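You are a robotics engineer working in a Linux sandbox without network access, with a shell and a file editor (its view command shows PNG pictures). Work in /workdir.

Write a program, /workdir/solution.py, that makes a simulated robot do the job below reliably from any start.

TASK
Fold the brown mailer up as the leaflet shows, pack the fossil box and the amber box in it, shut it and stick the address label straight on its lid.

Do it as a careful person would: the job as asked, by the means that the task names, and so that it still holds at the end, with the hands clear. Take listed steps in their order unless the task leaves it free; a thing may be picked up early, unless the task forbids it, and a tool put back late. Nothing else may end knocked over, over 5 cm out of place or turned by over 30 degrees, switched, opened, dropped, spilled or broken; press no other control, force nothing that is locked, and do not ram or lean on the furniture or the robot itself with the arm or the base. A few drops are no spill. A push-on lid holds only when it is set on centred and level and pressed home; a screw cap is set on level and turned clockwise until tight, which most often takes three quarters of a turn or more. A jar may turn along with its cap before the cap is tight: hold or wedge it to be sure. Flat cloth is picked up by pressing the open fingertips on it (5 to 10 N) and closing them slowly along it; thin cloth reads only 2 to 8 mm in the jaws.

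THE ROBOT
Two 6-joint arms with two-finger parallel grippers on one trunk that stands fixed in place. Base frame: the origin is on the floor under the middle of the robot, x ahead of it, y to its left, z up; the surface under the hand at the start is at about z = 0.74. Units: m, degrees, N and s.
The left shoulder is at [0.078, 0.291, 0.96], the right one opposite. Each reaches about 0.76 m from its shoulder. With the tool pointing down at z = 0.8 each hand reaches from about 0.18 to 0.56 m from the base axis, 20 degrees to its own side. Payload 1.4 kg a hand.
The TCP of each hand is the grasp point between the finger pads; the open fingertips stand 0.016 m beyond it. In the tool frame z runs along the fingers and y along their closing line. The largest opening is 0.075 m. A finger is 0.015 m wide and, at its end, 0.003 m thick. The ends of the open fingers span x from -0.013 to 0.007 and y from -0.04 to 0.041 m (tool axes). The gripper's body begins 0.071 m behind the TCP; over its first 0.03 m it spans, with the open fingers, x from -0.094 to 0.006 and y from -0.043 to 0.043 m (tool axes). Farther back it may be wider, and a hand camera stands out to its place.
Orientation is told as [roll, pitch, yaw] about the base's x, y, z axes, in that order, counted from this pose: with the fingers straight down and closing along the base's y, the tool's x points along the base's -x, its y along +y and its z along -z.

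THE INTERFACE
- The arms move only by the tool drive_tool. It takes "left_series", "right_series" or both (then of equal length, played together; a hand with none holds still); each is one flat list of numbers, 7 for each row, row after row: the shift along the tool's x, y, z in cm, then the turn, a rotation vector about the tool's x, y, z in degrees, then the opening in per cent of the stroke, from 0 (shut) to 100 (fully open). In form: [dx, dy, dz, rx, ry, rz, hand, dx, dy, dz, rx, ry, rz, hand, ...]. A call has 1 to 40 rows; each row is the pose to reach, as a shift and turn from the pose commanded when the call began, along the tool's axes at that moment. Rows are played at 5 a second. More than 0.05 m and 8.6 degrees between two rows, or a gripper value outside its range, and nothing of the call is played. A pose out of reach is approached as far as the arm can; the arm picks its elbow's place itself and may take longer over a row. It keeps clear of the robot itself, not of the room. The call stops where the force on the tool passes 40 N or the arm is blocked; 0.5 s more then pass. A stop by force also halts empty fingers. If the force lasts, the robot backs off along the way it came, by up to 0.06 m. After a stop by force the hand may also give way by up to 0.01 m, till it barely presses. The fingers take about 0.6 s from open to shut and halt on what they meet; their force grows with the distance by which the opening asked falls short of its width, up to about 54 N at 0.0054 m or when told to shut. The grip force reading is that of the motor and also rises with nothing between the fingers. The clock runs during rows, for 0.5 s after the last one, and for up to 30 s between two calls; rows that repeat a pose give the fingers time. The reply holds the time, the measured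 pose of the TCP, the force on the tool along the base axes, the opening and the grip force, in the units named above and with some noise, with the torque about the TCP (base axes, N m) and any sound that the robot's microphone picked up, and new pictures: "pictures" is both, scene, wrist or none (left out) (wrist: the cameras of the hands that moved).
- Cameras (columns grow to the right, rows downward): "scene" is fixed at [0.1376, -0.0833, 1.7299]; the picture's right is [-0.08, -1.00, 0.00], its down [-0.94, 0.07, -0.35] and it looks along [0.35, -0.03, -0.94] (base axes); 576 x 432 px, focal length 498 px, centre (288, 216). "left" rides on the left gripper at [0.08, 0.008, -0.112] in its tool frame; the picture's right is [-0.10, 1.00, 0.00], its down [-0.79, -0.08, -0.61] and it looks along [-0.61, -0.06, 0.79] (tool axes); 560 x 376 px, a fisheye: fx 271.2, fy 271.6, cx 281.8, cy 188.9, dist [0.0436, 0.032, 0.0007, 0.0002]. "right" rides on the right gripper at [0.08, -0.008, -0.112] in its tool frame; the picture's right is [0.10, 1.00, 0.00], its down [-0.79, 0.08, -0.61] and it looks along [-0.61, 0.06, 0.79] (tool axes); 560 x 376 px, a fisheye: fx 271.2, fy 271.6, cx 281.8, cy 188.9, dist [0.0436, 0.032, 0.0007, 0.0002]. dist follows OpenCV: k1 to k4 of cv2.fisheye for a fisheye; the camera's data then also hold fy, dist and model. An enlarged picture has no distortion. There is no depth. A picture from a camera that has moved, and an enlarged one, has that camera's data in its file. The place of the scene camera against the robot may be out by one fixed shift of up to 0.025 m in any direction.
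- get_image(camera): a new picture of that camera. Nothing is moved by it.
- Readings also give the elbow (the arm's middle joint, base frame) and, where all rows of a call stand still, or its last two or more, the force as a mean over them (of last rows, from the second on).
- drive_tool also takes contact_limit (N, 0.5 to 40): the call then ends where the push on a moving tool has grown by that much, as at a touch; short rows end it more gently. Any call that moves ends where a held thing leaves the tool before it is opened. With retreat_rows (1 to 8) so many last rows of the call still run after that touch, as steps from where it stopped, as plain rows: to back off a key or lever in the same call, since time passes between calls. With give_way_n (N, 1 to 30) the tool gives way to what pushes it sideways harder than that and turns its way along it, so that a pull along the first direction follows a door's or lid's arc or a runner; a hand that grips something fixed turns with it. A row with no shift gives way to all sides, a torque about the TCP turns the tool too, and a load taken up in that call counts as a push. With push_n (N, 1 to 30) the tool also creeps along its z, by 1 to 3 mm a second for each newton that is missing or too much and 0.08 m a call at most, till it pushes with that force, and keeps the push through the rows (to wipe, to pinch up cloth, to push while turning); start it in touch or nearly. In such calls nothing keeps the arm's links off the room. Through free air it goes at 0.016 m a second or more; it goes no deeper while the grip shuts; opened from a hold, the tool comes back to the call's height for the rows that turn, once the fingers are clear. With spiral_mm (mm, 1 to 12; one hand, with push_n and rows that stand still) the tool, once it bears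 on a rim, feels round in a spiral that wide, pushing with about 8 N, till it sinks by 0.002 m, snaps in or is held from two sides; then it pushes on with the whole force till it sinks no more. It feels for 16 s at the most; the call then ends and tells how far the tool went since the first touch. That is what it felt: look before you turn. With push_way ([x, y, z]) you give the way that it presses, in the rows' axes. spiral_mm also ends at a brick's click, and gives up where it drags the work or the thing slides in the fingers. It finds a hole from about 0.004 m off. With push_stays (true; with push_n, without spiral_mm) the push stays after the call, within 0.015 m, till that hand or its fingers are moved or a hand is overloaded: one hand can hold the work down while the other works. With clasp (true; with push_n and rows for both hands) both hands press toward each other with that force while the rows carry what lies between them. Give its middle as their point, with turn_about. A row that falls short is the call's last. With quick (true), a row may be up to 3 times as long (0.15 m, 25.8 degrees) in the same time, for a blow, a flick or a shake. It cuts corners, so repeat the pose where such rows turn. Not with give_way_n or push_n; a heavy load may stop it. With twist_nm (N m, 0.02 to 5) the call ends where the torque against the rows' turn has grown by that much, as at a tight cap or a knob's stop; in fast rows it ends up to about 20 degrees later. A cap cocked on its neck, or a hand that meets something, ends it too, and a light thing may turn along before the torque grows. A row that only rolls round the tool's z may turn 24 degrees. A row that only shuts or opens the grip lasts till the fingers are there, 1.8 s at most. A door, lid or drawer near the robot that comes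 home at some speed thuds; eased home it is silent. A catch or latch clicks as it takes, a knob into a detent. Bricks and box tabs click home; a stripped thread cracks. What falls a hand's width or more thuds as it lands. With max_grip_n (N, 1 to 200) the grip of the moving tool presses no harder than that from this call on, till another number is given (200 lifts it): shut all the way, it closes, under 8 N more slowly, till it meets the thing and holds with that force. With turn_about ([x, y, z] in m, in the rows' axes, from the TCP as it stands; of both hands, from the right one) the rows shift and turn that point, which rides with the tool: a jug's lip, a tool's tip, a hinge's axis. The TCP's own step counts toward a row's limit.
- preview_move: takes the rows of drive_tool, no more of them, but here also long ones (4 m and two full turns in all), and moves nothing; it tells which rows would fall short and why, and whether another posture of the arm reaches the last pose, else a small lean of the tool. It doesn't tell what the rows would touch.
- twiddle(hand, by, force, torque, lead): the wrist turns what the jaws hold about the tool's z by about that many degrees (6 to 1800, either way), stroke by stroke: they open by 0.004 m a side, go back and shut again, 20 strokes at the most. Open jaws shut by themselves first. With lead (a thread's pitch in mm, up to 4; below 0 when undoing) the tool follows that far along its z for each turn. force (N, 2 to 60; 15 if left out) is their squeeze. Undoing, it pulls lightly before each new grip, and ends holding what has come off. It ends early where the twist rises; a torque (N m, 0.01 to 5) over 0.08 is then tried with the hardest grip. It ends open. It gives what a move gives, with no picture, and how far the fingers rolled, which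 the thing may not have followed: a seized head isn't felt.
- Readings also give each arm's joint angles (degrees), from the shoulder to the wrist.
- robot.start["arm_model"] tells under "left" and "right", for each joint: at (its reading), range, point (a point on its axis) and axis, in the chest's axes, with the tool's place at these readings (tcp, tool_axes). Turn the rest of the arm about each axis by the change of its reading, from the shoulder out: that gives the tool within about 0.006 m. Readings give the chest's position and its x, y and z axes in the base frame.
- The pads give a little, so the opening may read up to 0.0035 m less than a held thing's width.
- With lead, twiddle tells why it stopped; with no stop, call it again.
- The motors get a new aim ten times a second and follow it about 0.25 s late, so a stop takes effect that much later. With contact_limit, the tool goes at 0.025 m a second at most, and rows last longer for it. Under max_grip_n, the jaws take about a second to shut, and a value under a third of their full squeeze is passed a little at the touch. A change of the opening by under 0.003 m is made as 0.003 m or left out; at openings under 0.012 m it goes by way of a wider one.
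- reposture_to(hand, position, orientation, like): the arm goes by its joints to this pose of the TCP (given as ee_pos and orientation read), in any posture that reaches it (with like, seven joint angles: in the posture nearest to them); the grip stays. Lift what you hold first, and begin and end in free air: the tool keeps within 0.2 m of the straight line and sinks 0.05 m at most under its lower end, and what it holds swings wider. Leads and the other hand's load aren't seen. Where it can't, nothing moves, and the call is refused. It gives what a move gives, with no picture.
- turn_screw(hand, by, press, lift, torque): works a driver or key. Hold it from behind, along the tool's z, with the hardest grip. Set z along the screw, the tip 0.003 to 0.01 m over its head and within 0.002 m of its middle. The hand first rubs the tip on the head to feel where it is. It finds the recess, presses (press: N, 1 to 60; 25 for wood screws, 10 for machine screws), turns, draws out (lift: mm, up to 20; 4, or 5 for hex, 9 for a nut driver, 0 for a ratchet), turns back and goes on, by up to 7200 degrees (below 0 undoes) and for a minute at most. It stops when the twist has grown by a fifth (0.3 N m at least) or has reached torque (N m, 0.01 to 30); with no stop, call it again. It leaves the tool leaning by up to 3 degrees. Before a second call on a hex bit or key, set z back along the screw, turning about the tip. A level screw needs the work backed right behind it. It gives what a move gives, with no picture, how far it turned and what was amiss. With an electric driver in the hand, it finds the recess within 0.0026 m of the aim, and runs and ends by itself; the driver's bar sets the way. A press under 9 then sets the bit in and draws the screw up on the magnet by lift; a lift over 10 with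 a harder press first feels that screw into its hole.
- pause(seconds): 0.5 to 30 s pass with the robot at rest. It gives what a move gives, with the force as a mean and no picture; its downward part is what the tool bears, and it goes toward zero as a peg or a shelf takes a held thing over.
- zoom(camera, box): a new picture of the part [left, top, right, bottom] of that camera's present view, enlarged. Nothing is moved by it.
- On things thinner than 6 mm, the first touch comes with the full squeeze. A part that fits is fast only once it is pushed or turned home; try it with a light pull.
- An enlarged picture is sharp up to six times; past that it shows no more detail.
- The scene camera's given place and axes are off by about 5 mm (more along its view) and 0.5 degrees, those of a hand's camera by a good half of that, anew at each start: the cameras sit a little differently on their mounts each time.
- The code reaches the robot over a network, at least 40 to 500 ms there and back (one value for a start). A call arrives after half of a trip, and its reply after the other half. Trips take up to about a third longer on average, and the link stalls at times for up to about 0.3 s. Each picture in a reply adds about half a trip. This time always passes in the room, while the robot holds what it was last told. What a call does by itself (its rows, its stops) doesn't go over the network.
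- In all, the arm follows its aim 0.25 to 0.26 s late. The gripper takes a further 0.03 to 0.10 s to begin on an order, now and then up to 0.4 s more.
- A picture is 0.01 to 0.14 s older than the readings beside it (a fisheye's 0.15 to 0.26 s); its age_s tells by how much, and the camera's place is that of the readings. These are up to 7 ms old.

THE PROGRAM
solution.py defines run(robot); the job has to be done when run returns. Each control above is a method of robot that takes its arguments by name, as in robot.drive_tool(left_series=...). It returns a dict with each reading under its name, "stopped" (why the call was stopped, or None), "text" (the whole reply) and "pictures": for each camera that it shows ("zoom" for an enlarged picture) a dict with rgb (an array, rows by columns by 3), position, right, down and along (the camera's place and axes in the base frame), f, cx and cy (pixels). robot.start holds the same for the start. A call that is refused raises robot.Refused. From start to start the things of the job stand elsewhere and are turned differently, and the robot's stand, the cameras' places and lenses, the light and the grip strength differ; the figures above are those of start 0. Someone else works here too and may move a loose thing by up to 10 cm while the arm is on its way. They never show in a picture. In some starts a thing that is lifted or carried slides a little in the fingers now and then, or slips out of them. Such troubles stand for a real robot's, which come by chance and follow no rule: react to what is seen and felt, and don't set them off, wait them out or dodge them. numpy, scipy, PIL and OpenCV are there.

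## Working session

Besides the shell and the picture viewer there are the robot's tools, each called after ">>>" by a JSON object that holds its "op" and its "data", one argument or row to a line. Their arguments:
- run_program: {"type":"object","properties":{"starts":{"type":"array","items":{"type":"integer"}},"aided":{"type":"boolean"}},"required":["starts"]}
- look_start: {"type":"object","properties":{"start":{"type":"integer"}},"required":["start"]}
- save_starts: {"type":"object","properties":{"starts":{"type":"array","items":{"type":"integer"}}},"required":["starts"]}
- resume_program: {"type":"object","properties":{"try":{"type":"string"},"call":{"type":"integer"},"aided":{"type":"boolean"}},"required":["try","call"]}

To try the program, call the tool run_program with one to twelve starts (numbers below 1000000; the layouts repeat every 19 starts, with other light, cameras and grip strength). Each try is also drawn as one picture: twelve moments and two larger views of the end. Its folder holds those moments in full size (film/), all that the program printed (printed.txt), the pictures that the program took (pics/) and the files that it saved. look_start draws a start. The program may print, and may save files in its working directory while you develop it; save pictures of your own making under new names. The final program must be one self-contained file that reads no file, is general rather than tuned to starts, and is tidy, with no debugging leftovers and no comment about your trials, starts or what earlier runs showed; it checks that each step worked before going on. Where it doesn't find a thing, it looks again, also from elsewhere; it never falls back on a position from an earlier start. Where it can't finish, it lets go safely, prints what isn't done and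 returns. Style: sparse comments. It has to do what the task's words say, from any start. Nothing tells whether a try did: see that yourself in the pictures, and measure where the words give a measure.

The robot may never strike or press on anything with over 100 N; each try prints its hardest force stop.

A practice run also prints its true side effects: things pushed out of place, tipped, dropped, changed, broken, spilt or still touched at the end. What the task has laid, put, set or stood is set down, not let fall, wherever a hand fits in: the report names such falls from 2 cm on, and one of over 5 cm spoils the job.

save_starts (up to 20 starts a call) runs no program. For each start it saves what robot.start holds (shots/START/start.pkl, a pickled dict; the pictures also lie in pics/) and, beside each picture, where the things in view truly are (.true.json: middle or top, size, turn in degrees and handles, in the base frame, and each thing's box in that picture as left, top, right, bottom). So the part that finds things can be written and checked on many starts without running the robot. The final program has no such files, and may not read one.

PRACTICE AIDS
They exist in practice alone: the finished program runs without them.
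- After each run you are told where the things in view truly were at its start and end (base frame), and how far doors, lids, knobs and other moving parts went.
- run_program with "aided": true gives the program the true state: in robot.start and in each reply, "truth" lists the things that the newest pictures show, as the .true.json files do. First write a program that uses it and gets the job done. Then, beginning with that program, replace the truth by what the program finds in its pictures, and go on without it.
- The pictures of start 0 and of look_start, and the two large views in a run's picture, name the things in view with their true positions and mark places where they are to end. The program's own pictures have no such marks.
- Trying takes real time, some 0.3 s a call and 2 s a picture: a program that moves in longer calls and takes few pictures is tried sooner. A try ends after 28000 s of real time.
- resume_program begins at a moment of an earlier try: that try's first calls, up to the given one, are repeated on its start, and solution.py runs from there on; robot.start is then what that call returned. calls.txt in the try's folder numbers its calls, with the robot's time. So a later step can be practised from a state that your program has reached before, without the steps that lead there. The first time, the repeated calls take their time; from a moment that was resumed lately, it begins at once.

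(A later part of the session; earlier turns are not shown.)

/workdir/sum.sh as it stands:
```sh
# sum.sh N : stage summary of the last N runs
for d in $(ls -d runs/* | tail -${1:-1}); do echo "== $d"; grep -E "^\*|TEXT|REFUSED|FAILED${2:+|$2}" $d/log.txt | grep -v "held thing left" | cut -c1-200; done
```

```bash
cd /workdir; bash sum.sh 8 'plan' | cut -c1-230
```

```text
== runs/080_start0
* 11 finding the mailer ok [432. -27. -20.] 
 plan crease_back {'h': 1} [431.7 -27.5 -19.6] 34 [378. -40.  30.] [-30.   35.2] 2.1
 plan crease_back {'h': -1} [431.7 -27.5 -19.6] 31 [354.   0. -18.] [-2.5 26.6] 1.5
 plan crease_back {'h': 1} [431.7 -27.5 -19.6] 34 [378. -40.  30.] [-30.   35.2] 1.3
 plan crease_back {'h': 1} [401.3 -30.1  18.6] 26 [366. -40.  30.] [-2.5 36. ] 0.5
* 38 moving the mailer ok [372. -38.  28.] 
* 71 creasing the back wall ok [372. -37.  28.] back=22(21)
* 89 creasing the front wall NOT OK [373. -39.  28.] front=9(6) back=23(21) wingL=-0(11)
 L 96 left FAILED 41/0.26  [372. -38.  28.] err [-0.5  2.7  0.5] tip [0. 0. 0.] front=8(5) back=22(21) wingL=0(11)
* 108 creasing the front wall ok [372. -38.  29.] front=13(11) back=27(27) wingL=0(20)
 plan raise_back {'h': 1} [372.3 -37.8  28.5] 31 [390. -20.  30.] [24.4 33.6] 0.4
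 plan raise_back {'h': -1} [372.3 -37.8  28.5] 21 [378.  20. -30.] [-30.   21.3] 0.4
* 109 moving the mailer ok [372. -38.  29.] front=13(11) back=27(27) wingL=0(20)
* 130 raising the back wall ok [373. -38.  29.] front=13(11) back=107(80)
* 140 setting the back wall ok [374. -40.  28.] front=13 back=95 earBL=-5 earBR=-4
 plan raise_front {'h': 1} [374.1 -40.4  28.2] 31 [426.   0. -12.] [-30.  30.] 0.4
 plan raise_front {'h': -1} [374.1 -40.4  28.2] 35 [438. -20.  12.] [-5.4 36. ] 0.3
 plan raise_front {'h': -1} [374.1 -40.4  28.2] 35 [426. -20.   6.] [-5.4 36. ] 0.4
* 152 moving the mailer ok [414. -20.  13.] front=12 back=94 earBL=-5 earBR=-4
* 171 raising the front wall ok [420. -20.  14.] back=94(82) earBL=-5 earBR=-4(-32)
 plan back_ear {'h': 1} [419.9 -19.7  13.8] 26 [414. -40.   0.] [ 9.7 36. ] 0.9
* 176 moving the mailer ok [423. -33.   0.] front=90(87) back=93(83) earBL=-5 earBR=-3(-32)
* 187 folding in the left back ear ok [423. -32.   0.] front=90(87) back=77(79) earBL=75 earBR=-3(-32)
* 193 standing the back wall up ok [423. -32.   0.] front=90(87) back=94(95) earBL=75 earBR=-3(-32)
* 203 folding in the left front ear ok [423. -32.   0.] front=90(87) back=94(94) earFL=92(87) earBL=76 earBR=-3(-32)
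   TEXT ['stopped in row 7 (left hand): the force on the tool passed its limit at 40 N (the readings are from after the stop); the commanded pose is now the measured one']
* TROUBLE 239 rolling the left side wall : stopped in row 7 (left hand): the force on the tool passed its limit at 40 N (the readings are from after the stop); the commanded pose is now the measured o
* END 242 Unfinished('rolling the left side wall') [('fold_side', 767), ('work', 619), ('attempt', 935), ('attempt', 568)]
* truth front=87 earBR=-25 back=76 earFL=87 outerL=69
== runs/080_start1
* 11 finding the mailer ok [395.   2. -35.] 
 plan crease_back {'h': 1} [394.6   1.8 -35.1] 33 [390.  20.  30.] [-30.  36.] 3.1
 plan crease_back {'h': -1} [394.6   1.8 -35.1] 32 [378.  80. -30.] [-13.9  34. ] 2.4
 plan crease_back {'h': 1} [394.6   1.8 -35.1] 33 [390.  20.  30.] [-30.  36.] 1.5
 plan crease_back {'h': 1} [397.9  16.4  15.4] 26 [378.  20.  30.] [-2.5 36. ] 0.5
* 38 moving the mailer ok [383.  21.  29.] 
* 62 creasing the back wall ok [383.  22.  29.] back=22(20)
   TEXT ['the right forearm leant on something, up to 4 N']
* 80 creasing the front wall NOT OK [383.  20.  29.] front=9(6) back=23(20) wingL=0(8)
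* 98 creasing the front wall NOT OK [383.  20.  29.] front=9(6) back=24(20) wingL=0(8)
* 116 creasing the front wall NOT OK [383.  20.  29.] front=10(6) back=26(24) wingL=1(10)
* 134 creasing the front wall NOT OK [383.  19.  29.] front=10(6) back=26(24) wingL=2(10)
* END 134 Unfinished('creasing the front wall') [('crease_walls', 849), ('work', 619), ('attempt', 935), ('attempt', 568)]
* truth front=6 wingL=10 back=24
== runs/080_start12
* 11 finding the mailer ok [485. -51.  -4.] 
 plan crease_back {'h': 1} [485.4 -50.8  -4.1] 33 [402.   0.  30.] [-11.1  36. ] 0.5
 plan crease_back {'h': -1} [485.4 -50.8  -4.1] 26 [390.  60. -36.] [-17.6  28.2] 0.5
 plan crease_back {'h': 1} [485.4 -50.8  -4.1] 33 [402.   0.  30.] [-11.1  36. ] 0.5
 plan crease_back {'h': 1} [428.3   2.2  19. ] 26 [402. -20.  36.] [-2.5 36. ] 0.4
* 38 moving the mailer ok [405. -20.  35.] 
* 71 creasing the back wall ok [407. -20.  35.] back=22(21)
   TEXT ['the right forearm leant on something, up to 4 N']
* 89 creasing the front wall ok [407. -19.  35.] front=13(12) back=28(27) wingL=-1(16)
 plan raise_back {'h': 1} [406.9 -19.2  35. ] 27 [402.   0.  30.] [10.  26.5] 0.6
 plan raise_back {'h': -1} [406.9 -19.2  35. ] 28 [390.  40. -30.] [-30.   30.3] 0.4
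 plan raise_back {'h': -1} [406.9 -19.2  35. ] 19 [390.  40. -30.] [-30.   30.3] 0.4
 plan raise_back {'h': -1} [392.3  36.  -17.2] 21 [390.  40. -30.] [-8.  30.3] 0.4
* 114 moving the mailer ok [393.  38. -29.] front=13 back=25
* 135 raising the back wall ok [394.  39. -29.] front=12(12) back=82(80) wingL=-0(16)
* 147 setting the back wall ok [394.  39. -29.] front=13 back=102 earBL=-7 earBR=-5
 plan raise_front {'h': 1} [393.9  38.9 -29. ] 35 [426.  20. -12.] [12.3 36. ] 0.4
 plan raise_front {'h': -1} [393.9  38.9 -29. ] 34 [438.   0.  12.] [-24.3  36. ] 0.4
 plan raise_front {'h': 1} [393.9  38.9 -29. ] 35 [426.  20. -12.] [12.3 36. ] 0.3
* 162 moving the mailer ok [426.  20. -11.] front=13 back=97 earFL=4 earBL=-7 wingL=-4 earBR=-5
* 181 raising the front wall ok [427.  21. -12.] back=96(78) earBL=-7(-10) wingL=-4(16) earBR=-5
* 181 moving the mailer ok [427.  21. -12.] back=96(78) earBL=-7(-10) wingL=-4(16) earBR=-5
* 191 folding in the right back ear NOT OK [436.  28.  -7.] back=70(71) earBL=-7(-10) wingL=-4(16) earBR=68(72)
* 202 folding in the right back ear ok [436.  26.  -7.] back=65(65) earBL=-7(-10) wingL=-4(16) earBR=90(92)
* 208 standing the back wall up ok [436.  26.  -7.] back=89(87) earBL=-7(-10) wingL=-4(16) earBR=90(92)
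* 218 folding in the right front ear ok [435.  25.  -7.] back=88(87) earBL=-7(-10) wingL=-5(16) earFR=79(83) earBR=90(92)
   TEXT ['heard: click, click']
* 252 rolling the right side wall ok [436.  24.  -8.] back=88(86) earBL=-7(-10) wingL=-4 earFR=80 earBR=90 outerR=41(41) topR=26(27)
* 262 holding the front wall ok [435.  24.  -9.] earFL=3(1) earBL=-7 wingL=-5
* 262 moving the mailer ok [435.  24.  -9.] earFL=3(1) earBL=-7 wingL=-5
* 273 folding in the left back ear NOT OK [438.  21. -11.] earBL=70(75) wingL=-5
* 284 folding in the left back ear ok [439.  20. -12.] earBL=75(78) wingL=-5
* 294 folding in the left front ear ok [440.  20. -12.] earFL=90(88) earBL=76(78) wingL=-5
   TEXT ['heard: click, click']
* 329 rolling the left side wall ok [441.  20. -12.] earFL=90 earBL=77 wingL=-4(12) outerL=45 topL=23(23)
* 330 moving the mailer ok [443.  19. -12.] wingL=-4
* 353 packing the fossil box ok [487.  72.  -5.] wingL=-4
* 372 packing the amber box ok [486.  72.  -5.] wingL=-4
* 380 holding the front wall ok [483.  72.  -5.] wingL=-4(12)
* 380 moving the mailer ok [483.  72.  -5.] wingL=-4(12)
* 391 folding the right wing NOT OK [482.  73.  -5.] wingL=-4(12)
* 402 folding the right wing NOT OK [482.  73.  -5.] wingL=-4(12)
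 L 411 right FAILED 12/0.92  [482.  73.  -5.] err [ 9.4 -1.1 -0.1] tip [0. 0. 0.] lid=-4(-0) wingL=-4(12) wingR=85
* 413 folding the right wing NOT OK [482.  73.  -5.] wingL=-4(12)
* END 413 Unfinished('folding the right wing') [('fold_lid', 867), ('work', 619), ('attempt', 935), ('attempt', 568)]
* truth front=90 innerL=98 topL=81 outerL=90 earBL=90 back=90 wingL=12 earFR=90 innerR=98 topR=81
== runs/080_start16
* 11 finding the mailer ok [ 297. -120.  -11.] 
 plan crease_back {'h': 1} [ 296.7 -120.   -10.5] 32 [354. -80.  24.] [-2.5 35. ] 1.0
 plan crease_back {'h': -1} [ 296.7 -120.   -10.5] 26 [342. -20. -18.] [ 5.1 25.2] 0.7
 plan crease_back {'h': 1} [ 296.7 -120.   -10.5] 32 [354. -80.  24.] [-2.5 35. ] 0.7
* 26 moving the mailer ok [354. -80.  23.] 
* 50 creasing the back wall ok [357. -82.  23.] back=22(21)
   TEXT ['the right forearm leant on something, up to 4 N']
* 68 creasing the front wall ok [357. -82.  23.] front=12(10) back=29(28) wingL=0(16)
 plan raise_back {'h': 1} [356.6 -82.3  23. ] 31 [390. -80.  30.] [28.1 31.9] 0.5
 plan raise_back {'h': -1} [356.6 -82.3  23. ] 24 [378. -40. -24.] [-30.   26.2] 0.5
* 69 moving the mailer ok [357. -82.  23.] front=12(10) back=29(28) wingL=0(16)
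* 90 raising the back wall ok [357. -83.  23.] front=12(10) back=81(79)
* 102 setting the back wall ok [357. -83.  23.] front=12 back=102 earBL=-4 earBR=-5
 plan raise_front {'h': 1} [357.2 -83.4  23.1] 25 [438. -60. -18.] [-30.   33.8] 0.4
 plan raise_front {'h': -1} [357.2 -83.4  23.1] 33 [426. -60.  12.] [-7.7 30.9] 0.4
 plan raise_front {'h': -1} [357.2 -83.4  23.1] 33 [426. -60.  12.] [-7.7 30.9] 0.4
* 117 moving the mailer ok [422. -59.  14.] front=11 back=104 earBL=-4 earBR=-6
   TEXT ['stopped in row 11 (left hand): the arm was blocked (hand on something outside); the commanded pose is now the measured one']
* TROUBLE 122 raising the front wall : stopped in row 11 (left hand): the arm was blocked (hand on something outside); the commanded pose is now the measured one ['<lambda>', 'raise_front', 'press_dow
* 146 raising the front wall ok [430. -60.  14.] back=104(77) earFL=2(-4) earBL=-4 earBR=-6(-10)
* 146 moving the mailer ok [430. -60.  14.] back=104(77) earFL=2(-4) earBL=-4 earBR=-6(-10)
* 157 folding in the left back ear ok [432. -60.  13.] back=75(77) earFL=2(-4) earBL=77 earBR=-6(-10)
* 163 standing the back wall up ok [432. -60.  13.] back=85(86) earFL=2(-4) earBL=77 earBR=-6(-10)
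* 174 folding in the left front ear ok [432. -60.  13.] back=85(86) earFL=76(81) earBL=77 earBR=-6(-10)
   TEXT ['heard: click, click']
* 218 rolling the left side wall ok [432. -61.  13.] back=84(68) earFL=76(83) earBL=77 outerL=41(40) topL=23(26) earBR=-6(-10)
 L 224 left FAILED 65/0.23  [436. -66.  12.] err [-24.3 -34.2  -0.3] tip [0. 0. 0.] back=89(60) lid=3(-1) earBL=90(-9) wingL=2(16) earBR=-6
 L 225 left FAILED 49/0.17  [436. -66.  12.] err [-24.3 -34.2  -0.3] tip [0. 0. 0.] back=89(60) lid=3(-1) earBL=90(-9) wingL=2(16) earBR=-6
* TROUBLE 225 holding the front wall : the mailer is not where it was ['<lambda>', 'take_front']
* 236 holding the front wall ok [472. -32.  12.] back=89(60) lid=3(-1) earBL=90(-9) wingL=2(16) earBR=-7
 plan back_ear {'h': -1} [471.6 -32.   12.5] 26 [450.  20.   0.] [ 7.8 36. ] 0.9
* 241 moving the mailer ok [443.  24.  -2.] back=89(60) lid=3 earBL=90(-8) wingL=2(16) earBR=-7
* 252 folding in the right back ear ok [442.  23.  -2.] back=89(60) lid=5(-1) earBL=90(-9) wingL=2(16) earBR=98
* 262 folding in the right front ear NOT OK [442.  22.  -2.] back=89(60) lid=5(-1) earBL=90(-9) wingL=2(16) earBR=98
* 272 folding in the right front ear NOT OK [442.  22.  -2.] back=89(60) lid=5(-1) earBL=90(-9) wingL=2(16) earFR=62(0) earBR=98
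* 282 folding in the right front ear NOT OK [441.  22.  -2.] back=89(60) lid=5(-1) earBL=90(-9) wingL=2(16) earBR=98
* END 282 Unfinished('folding in the right front ear') [('fold_side', 766), ('work', 619), ('attempt', 935), ('attempt', 568)]
* truth front=91 innerL=98 outerL=90 topL=81 back=60 earBL=-9 wingL=16
== runs/080_start3
* 11 finding the mailer ok [395.  -9.  28.] 
 plan crease_back {'h': 1} [395.2  -8.9  27.9] 36 [378. -20.  30.] [36. 36.] 1.1
 plan crease_back {'h': -1} [395.2  -8.9  27.9] 32 [354.   0. -18.] [-30.  36.] 0.5
* 11 moving the mailer ok [395.  -9.  28.] 
* 44 creasing the back wall ok [393. -11.  28.] back=22(21)
* 62 creasing the front wall NOT OK [393. -13.  28.] front=8(6) back=25(21) wingL=-0(8)
* 80 creasing the front wall NOT OK [392. -13.  28.] front=9(7) back=25(22) wingL=0(13)
* 98 creasing the front wall NOT OK [392. -13.  28.] front=9(7) back=24(22) wingL=1(13)
* 116 creasing the front wall NOT OK [392. -13.  28.] front=10(7) back=25(23) wingL=0(13)
* END 116 Unfinished('creasing the front wall') [('crease_walls', 849), ('work', 619), ('attempt', 935), ('attempt', 568)]
* truth front=7 wingL=13 back=23
== runs/080_start4
* 11 finding the mailer ok [242.  79. -25.] 
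 plan crease_back {'h': 1} [242.3  79.  -25.1] 13 [306. -20.   6.] [-30.   17.6] 1.6
 plan crease_back {'h': -1} [242.3  79.  -25.1] 12 [318.  20. -24.] [-30.   18.8] 1.1
 plan crease_back {'h': 1} [242.3  79.  -25.1] 13 [306. -20.   6.] [-30.   17.6] 0.8
* 26 moving the mailer ok [307. -20.   5.] 
* 50 creasing the back wall ok [308. -20.   5.] back=21(20)
* 68 creasing the front wall ok [307. -20.   5.] front=14(12) back=27(27) wingL=0(12)
 plan raise_back {'h': 1} [307.4 -20.4   4.8] 19 [354. -20.  24.] [ 0.  17.9] 0.5
 plan raise_back {'h': -1} [307.4 -20.4   4.8] 25 [354.  40. -24.] [-30.   23.9] 0.5
 plan raise_back {'h': -1} [307.4 -20.4   4.8] 16 [354.  40. -24.] [-30.   23.9] 0.5
* 81 moving the mailer ok [353.  38. -21.] front=14 back=27
* 102 raising the back wall ok [355.  38. -21.] front=13(12) back=82(80) wingL=1(12)
* 114 setting the back wall ok [354.  38. -21.] front=13 back=87 earBL=-7 earBR=-7
 plan raise_front {'h': 1} [354.5  38.1 -21. ] 34 [438.  60.  -6.] [-4.7 34.6] 0.4
 plan raise_front {'h': -1} [354.5  38.1 -21. ] 34 [450.  40.  18.] [-30.  36.] 0.4
 plan raise_front {'h': 1} [354.5  38.1 -21. ] 34 [450.  60.   0.] [-4.7 36. ] 0.4
* 126 moving the mailer ok [440.  57.  -9.] front=14 back=87 earBL=-7 wingL=4 earBR=-8
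   TEXT ['stopped in row 11 (right hand): the arm was blocked (hand on something outside); the commanded pose is now the measured one']
* TROUBLE 131 raising the front wall : stopped in row 11 (right hand): the arm was blocked (hand on something outside); the commanded pose is now the measured one ['<lambda>', 'raise_front', 'press_do
   TEXT ['stopped in row 11 (right hand): the arm was blocked (hand on something outside); the commanded pose is now the measured one']
* TROUBLE 141 raising the front wall : stopped in row 11 (right hand): the arm was blocked (hand on something outside); the commanded pose is now the measured one ['<lambda>', 'raise_front', 'press_do
   TEXT ['stopped in row 11 (right hand): the arm was blocked (hand on something outside); the commanded pose is now the measured one']
* TROUBLE 151 raising the front wall : stopped in row 11 (right hand): the arm was blocked (hand on something outside); the commanded pose is now the measured one ['<lambda>', 'raise_front', 'press_do
* END 156 Unfinished('raising the front wall') [('stand_front', 856), ('work', 619), ('attempt', 935), ('attempt', 568)]
* truth 
== runs/080_start6
* 11 finding the mailer ok [309.  95.  28.] 
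 plan crease_back {'h': 1} [308.7  94.8  28.3] 17 [330.  80.  18.] [11.5 17.6] 1.9
 plan crease_back {'h': -1} [308.7  94.8  28.3] 17 [318.  80. -12.] [-26.9  16.8] 1.3
 plan crease_back {'h': -1} [308.7  94.8  28.3] 17 [318.  80. -12.] [-26.9  16.8] 1.2
 plan crease_back {'h': -1} [322.1  78.5 -10.1] 15 [318. 100. -36.] [12.1 22.1] 0.8
* 41 moving the mailer ok [322. 101. -37.] 
* 74 creasing the back wall ok [323. 100. -37.] back=21(20)
* 92 creasing the front wall NOT OK [323. 101. -37.] front=6(5) back=21(21) wingR=-1(9)
   TEXT ['the left forearm leant on something, up to 4 N']
* 110 creasing the front wall NOT OK [324. 101. -37.] front=8(7) back=22(22) wingR=-1(14)
* 128 creasing the front wall NOT OK [324. 100. -37.] front=9(7) back=21(22) wingR=-0(14)
* 146 creasing the front wall NOT OK [324. 100. -38.] front=9(7) back=22(22) wingR=0(15)
* END 146 Unfinished('creasing the front wall') [('crease_walls', 849), ('work', 619), ('attempt', 935), ('attempt', 568)]
* truth wingR=15 front=7 back=22
== runs/080_start9
* 11 finding the mailer ok [455. 129.   5.] 
 plan crease_back {'h': 1} [454.8 128.7   5.5] 26 [378.  60.  24.] [-28.1  32. ] 0.9
 plan crease_back {'h': -1} [454.8 128.7   5.5] 22 [378. 140. -30.] [-2.5 20.4] 0.5
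 plan crease_back {'h': 1} [454.8 128.7   5.5] 26 [378.  60.  24.] [-28.1  32. ] 0.5
 plan crease_back {'h': 1} [398.4  78.5  17.6] 23 [378.  60.  24.] [-0.7 32. ] 0.5
* 38 moving the mailer ok [382.  62.  23.] 
* 71 creasing the back wall ok [382.  64.  23.] back=20(19)
* 89 creasing the front wall NOT OK [383.  63.  24.] front=9(6) back=23(20) wingL=0(7)
* 107 creasing the front wall NOT OK [383.  63.  24.] front=10(6) back=25(21) wingL=0(7)
* 125 creasing the front wall NOT OK [382.  63.  24.] front=11(6) back=23(22) wingL=1(7)
* 143 creasing the front wall ok [382.  63.  24.] front=12(6) back=23(22) wingL=3(7)
 plan raise_back {'h': 1} [382.2  63.3  23.7] 17 [366.  60.  24.] [13.2 19.2] 0.5
 plan raise_back {'h': -1} [382.2  63.3  23.7] 26 [378. 120. -30.] [-30.   26.4] 0.4
 plan raise_back {'h': -1} [382.2  63.3  23.7] 16 [378. 120. -30.] [-30.   26.4] 0.4
 plan raise_back {'h': -1} [384.5 104.6 -18.9] 18 [378. 120. -30.] [-2.5 27.2] 0.4
* 174 moving the mailer ok [383. 117. -28.] front=8 back=24 wingL=5
* 195 raising the back wall ok [383. 119. -28.] front=7(6) back=82(80) wingL=5(7)
* 208 setting the back wall ok [382. 120. -29.] front=7 back=87 earBL=-7 wingL=5 earBR=-7
 plan raise_front {'h': 1} [382.3 119.9 -28.5] 30 [438. 120.  -6.] [-18.3  27.6] 0.3
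 plan raise_front {'h': -1} [382.3 119.9 -28.5] 26 [438.  80.  18.] [-30.  33.] 0.3
 plan raise_front {'h': 1} [382.3 119.9 -28.5] 30 [438. 120.  -6.] [-18.3  27.6] 0.3
* 220 moving the mailer ok [428. 118. -17.] front=7 back=85 earBL=-8 wingL=6 earBR=-9
   TEXT ['stopped in row 11 (right hand): the arm was blocked (hand on something outside); the commanded pose is now the measured one']
* TROUBLE 225 raising the front wall : stopped in row 11 (right hand): the arm was blocked (hand on something outside); the commanded pose is now the measured one ['<lambda>', 'raise_front', 'press_do
   TEXT ['stopped in row 11 (right hand): the arm was blocked (hand on something outside); the commanded pose is now the measured one']
* TROUBLE 235 raising the front wall : stopped in row 11 (right hand): the arm was blocked (hand on something outside); the commanded pose is now the measured one ['<lambda>', 'raise_front', 'press_do
   TEXT ['stopped in row 11 (right hand): the arm was blocked (hand on something outside); the commanded pose is now the measured one']
* TROUBLE 245 raising the front wall : stopped in row 11 (right hand): the arm was blocked (hand on something outside); the commanded pose is now the measured one ['<lambda>', 'raise_front', 'press_do
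* END 250 Unfinished('raising the front wall') [('stand_front', 856), ('work', 619), ('attempt', 935), ('attempt', 568)]
* truth 
```

```bash
cd /workdir && awk '$1>=62 && $1<=80 || ($1=="L" && $2>=62 && $2<=80)' runs/080_start1/log.txt | cut -c1-190; echo; awk '$1>=50 && $1<=68 || ($1=="L" && $2>=50 && $2<=68)' runs/080_start4/log.txt | cut -c1-190
```

```text
 L 62 scene  181/0.87  [383.  22.  29.] err [-13.4   0.5   0.1] back=22(20)
   63 press_down<crease_front r [-65. -15.  43.] err [ 0.5  1.1 -0. ] F [-0.1 -0.2  0.1] w 0.0
 L 64 right  93/0.77  [383.  21.  29.] err [-13.3   0.1   0.2] tip [ 0.5  0.2 -0.2] back=22(20)
   65 press_down<crease_front r [-65. -15.  20.] err [-1.3  0.3 -1. ] F [ 0.1 -0.1  0.5] w 0.0
   66 press_down<crease_front r [-65. -15.   5.] err [-0.5  0.8  0.5] F [ 0.1 -0.1 -0.3] w 0.0
   67 press_down<crease_front r [-65. -15.   3.] err [-0.4  1.3  1.7] F [  2.3   0.8 -16. ] w 0.0
   68 under<crease_front l [202. 102.  83.] err [-0.4 -0.4  0.6] F [ 0.1  0.  -0.2] w 29.9
 L 69 left  103/0.60  [383.  21.  29.] err [-13.4   0.    0.2] tip [-0.6  0.5 -0.8] back=22(20)
   70 under<crease_front l [202. 102.  61.] err [-1.3 -0.3  0.3] F [ 0.2  0.  -0.2] w 29.9
   71 under<crease_front l [202. 102.  37.] err [ 0.4 -0.9  0. ] F [-0.   0.2  0.1] w 29.9
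   72 under<crease_front l [187.  97.  37.] err [4.1 1.8 4.3] F [-1.1 -1.1 -1.3] w 30.2
   73 under<crease_front l [ -2.  97. 198.] err [-0.6 -5.1  6.5] F [-0.9 -0.7 -1.6] w 29.9
   75 let_down<crease_front l [164.  97. 105.] err [-2.7 -0.8 -3. ] F [-0.1  0.5  1.4] w 29.9
   76 let_down<crease_front l [179. 103. 105.] err [-1.5  0.6 -4. ] F [-0.1  0.4  1.5] w 29.9
   77 lift_off<crease_front r [-65. -15.  63.] err [-1.9 -0.3 -1. ] F [0.1 0.  0.3] w 0.0
 L 78 right  85/0.79  [383.  21.  29.] err [-13.3  -0.9   0.2] tip [-0.4  0.3  0.5] front=11(6) back=25(20) wingL=-0(8)
 L 79 left  78/0.46  [383.  20.  29.] err [-12.9  -1.9   0.1] tip [ 0.5 -1.   2.6] front=10(6) back=23(20) wingL=0(8)
 L 80 scene  197/0.92  [383.  20.  29.] err [-12.9  -1.7   0.1] front=9(6) back=23(20) wingL=0(8)

 L 50 scene  188/0.79  [308. -20.   5.] err [-10.9  -3.7  -1.1] back=21(20)
   51 press_down<crease_front r [-65. -15.  43.] err [0.6 0.9 0.9] F [ 0.   0.  -0.6] w 0.0
 L 52 right  98/0.73  [307. -20.   5.] err [-11.6  -4.3  -1.2] tip [ 1.5 -1.8  0.4] back=20(20)
   53 press_down<crease_front r [-65. -15.  20.] err [ 1.3 -0.1 -0.1] F [-0.2  0.1  0.2] w 0.0
   54 press_down<crease_front r [-65. -15.   5.] err [0.5 0.6 0.4] F [-0.  -0.  -0.2] w 0.0
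   55 press_down<crease_front r [-65. -15.   3.] err [0.9 0.3 1.8] F [  2.1   1.3 -16.6] w 0.0
   56 under<crease_front l [202. 102.  82.] err [-0.  -0.6 -1.2] F [-0.1  0.2  0.5] w 29.0
 L 57 left  119/0.73  [308. -21.   5.] err [-11.4  -4.5  -1.2] tip [0.8 0.6 0.9] back=20(20)
   58 under<crease_front l [202. 102.  60.] err [ 0.7 -1.4  0.6] F [-0.1  0.2 -0. ] w 29.0
   59 under<crease_front l [202. 102.  36.] err [-0.2 -1.  -0.3] F [-0.1  0.2  0.2] w 29.0
   60 under<crease_front l [188.  97.  36.] err [4.5 4.3 1. ] F [-1.4 -1.1  0.1] w 29.3
   61 under<crease_front l [  2.  97. 199.] err [10.6  0.3 -0.5] F [-3.3 -0.2  1.8] w 29.5
   63 let_down<crease_front l [166.  97. 101.] err [-0.8  0.6  2.1] F [-0.1 -0.4 -0.7] w 29.0
   64 let_down<crease_front l [182. 103. 101.] err [-1.5  0.5  1.6] F [ 0.2 -0.3 -0.6] w 29.0
   65 lift_off<crease_front r [-65. -15.  63.] err [-0.8 -0.5  0.6] F [ 0.2  0.2 -0.6] w 0.0
 L 66 right  85/0.71  [308. -21.   5.] err [-11.2  -5.6  -1.2] tip [-0.4  0.  -0.2] front=15(12) back=22(27) wingL=0(12)
 L 67 left  147/0.71  [307. -20.   5.] err [-11.6  -5.4  -1.2] tip [1.3 1.6 0.2] front=14(12) back=27(27) wingL=0(12)
 L 68 scene  226/0.82  [307. -20.   5.] err [-11.6  -5.4  -1.2] front=14(12) back=27(27) wingL=0(12)
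```

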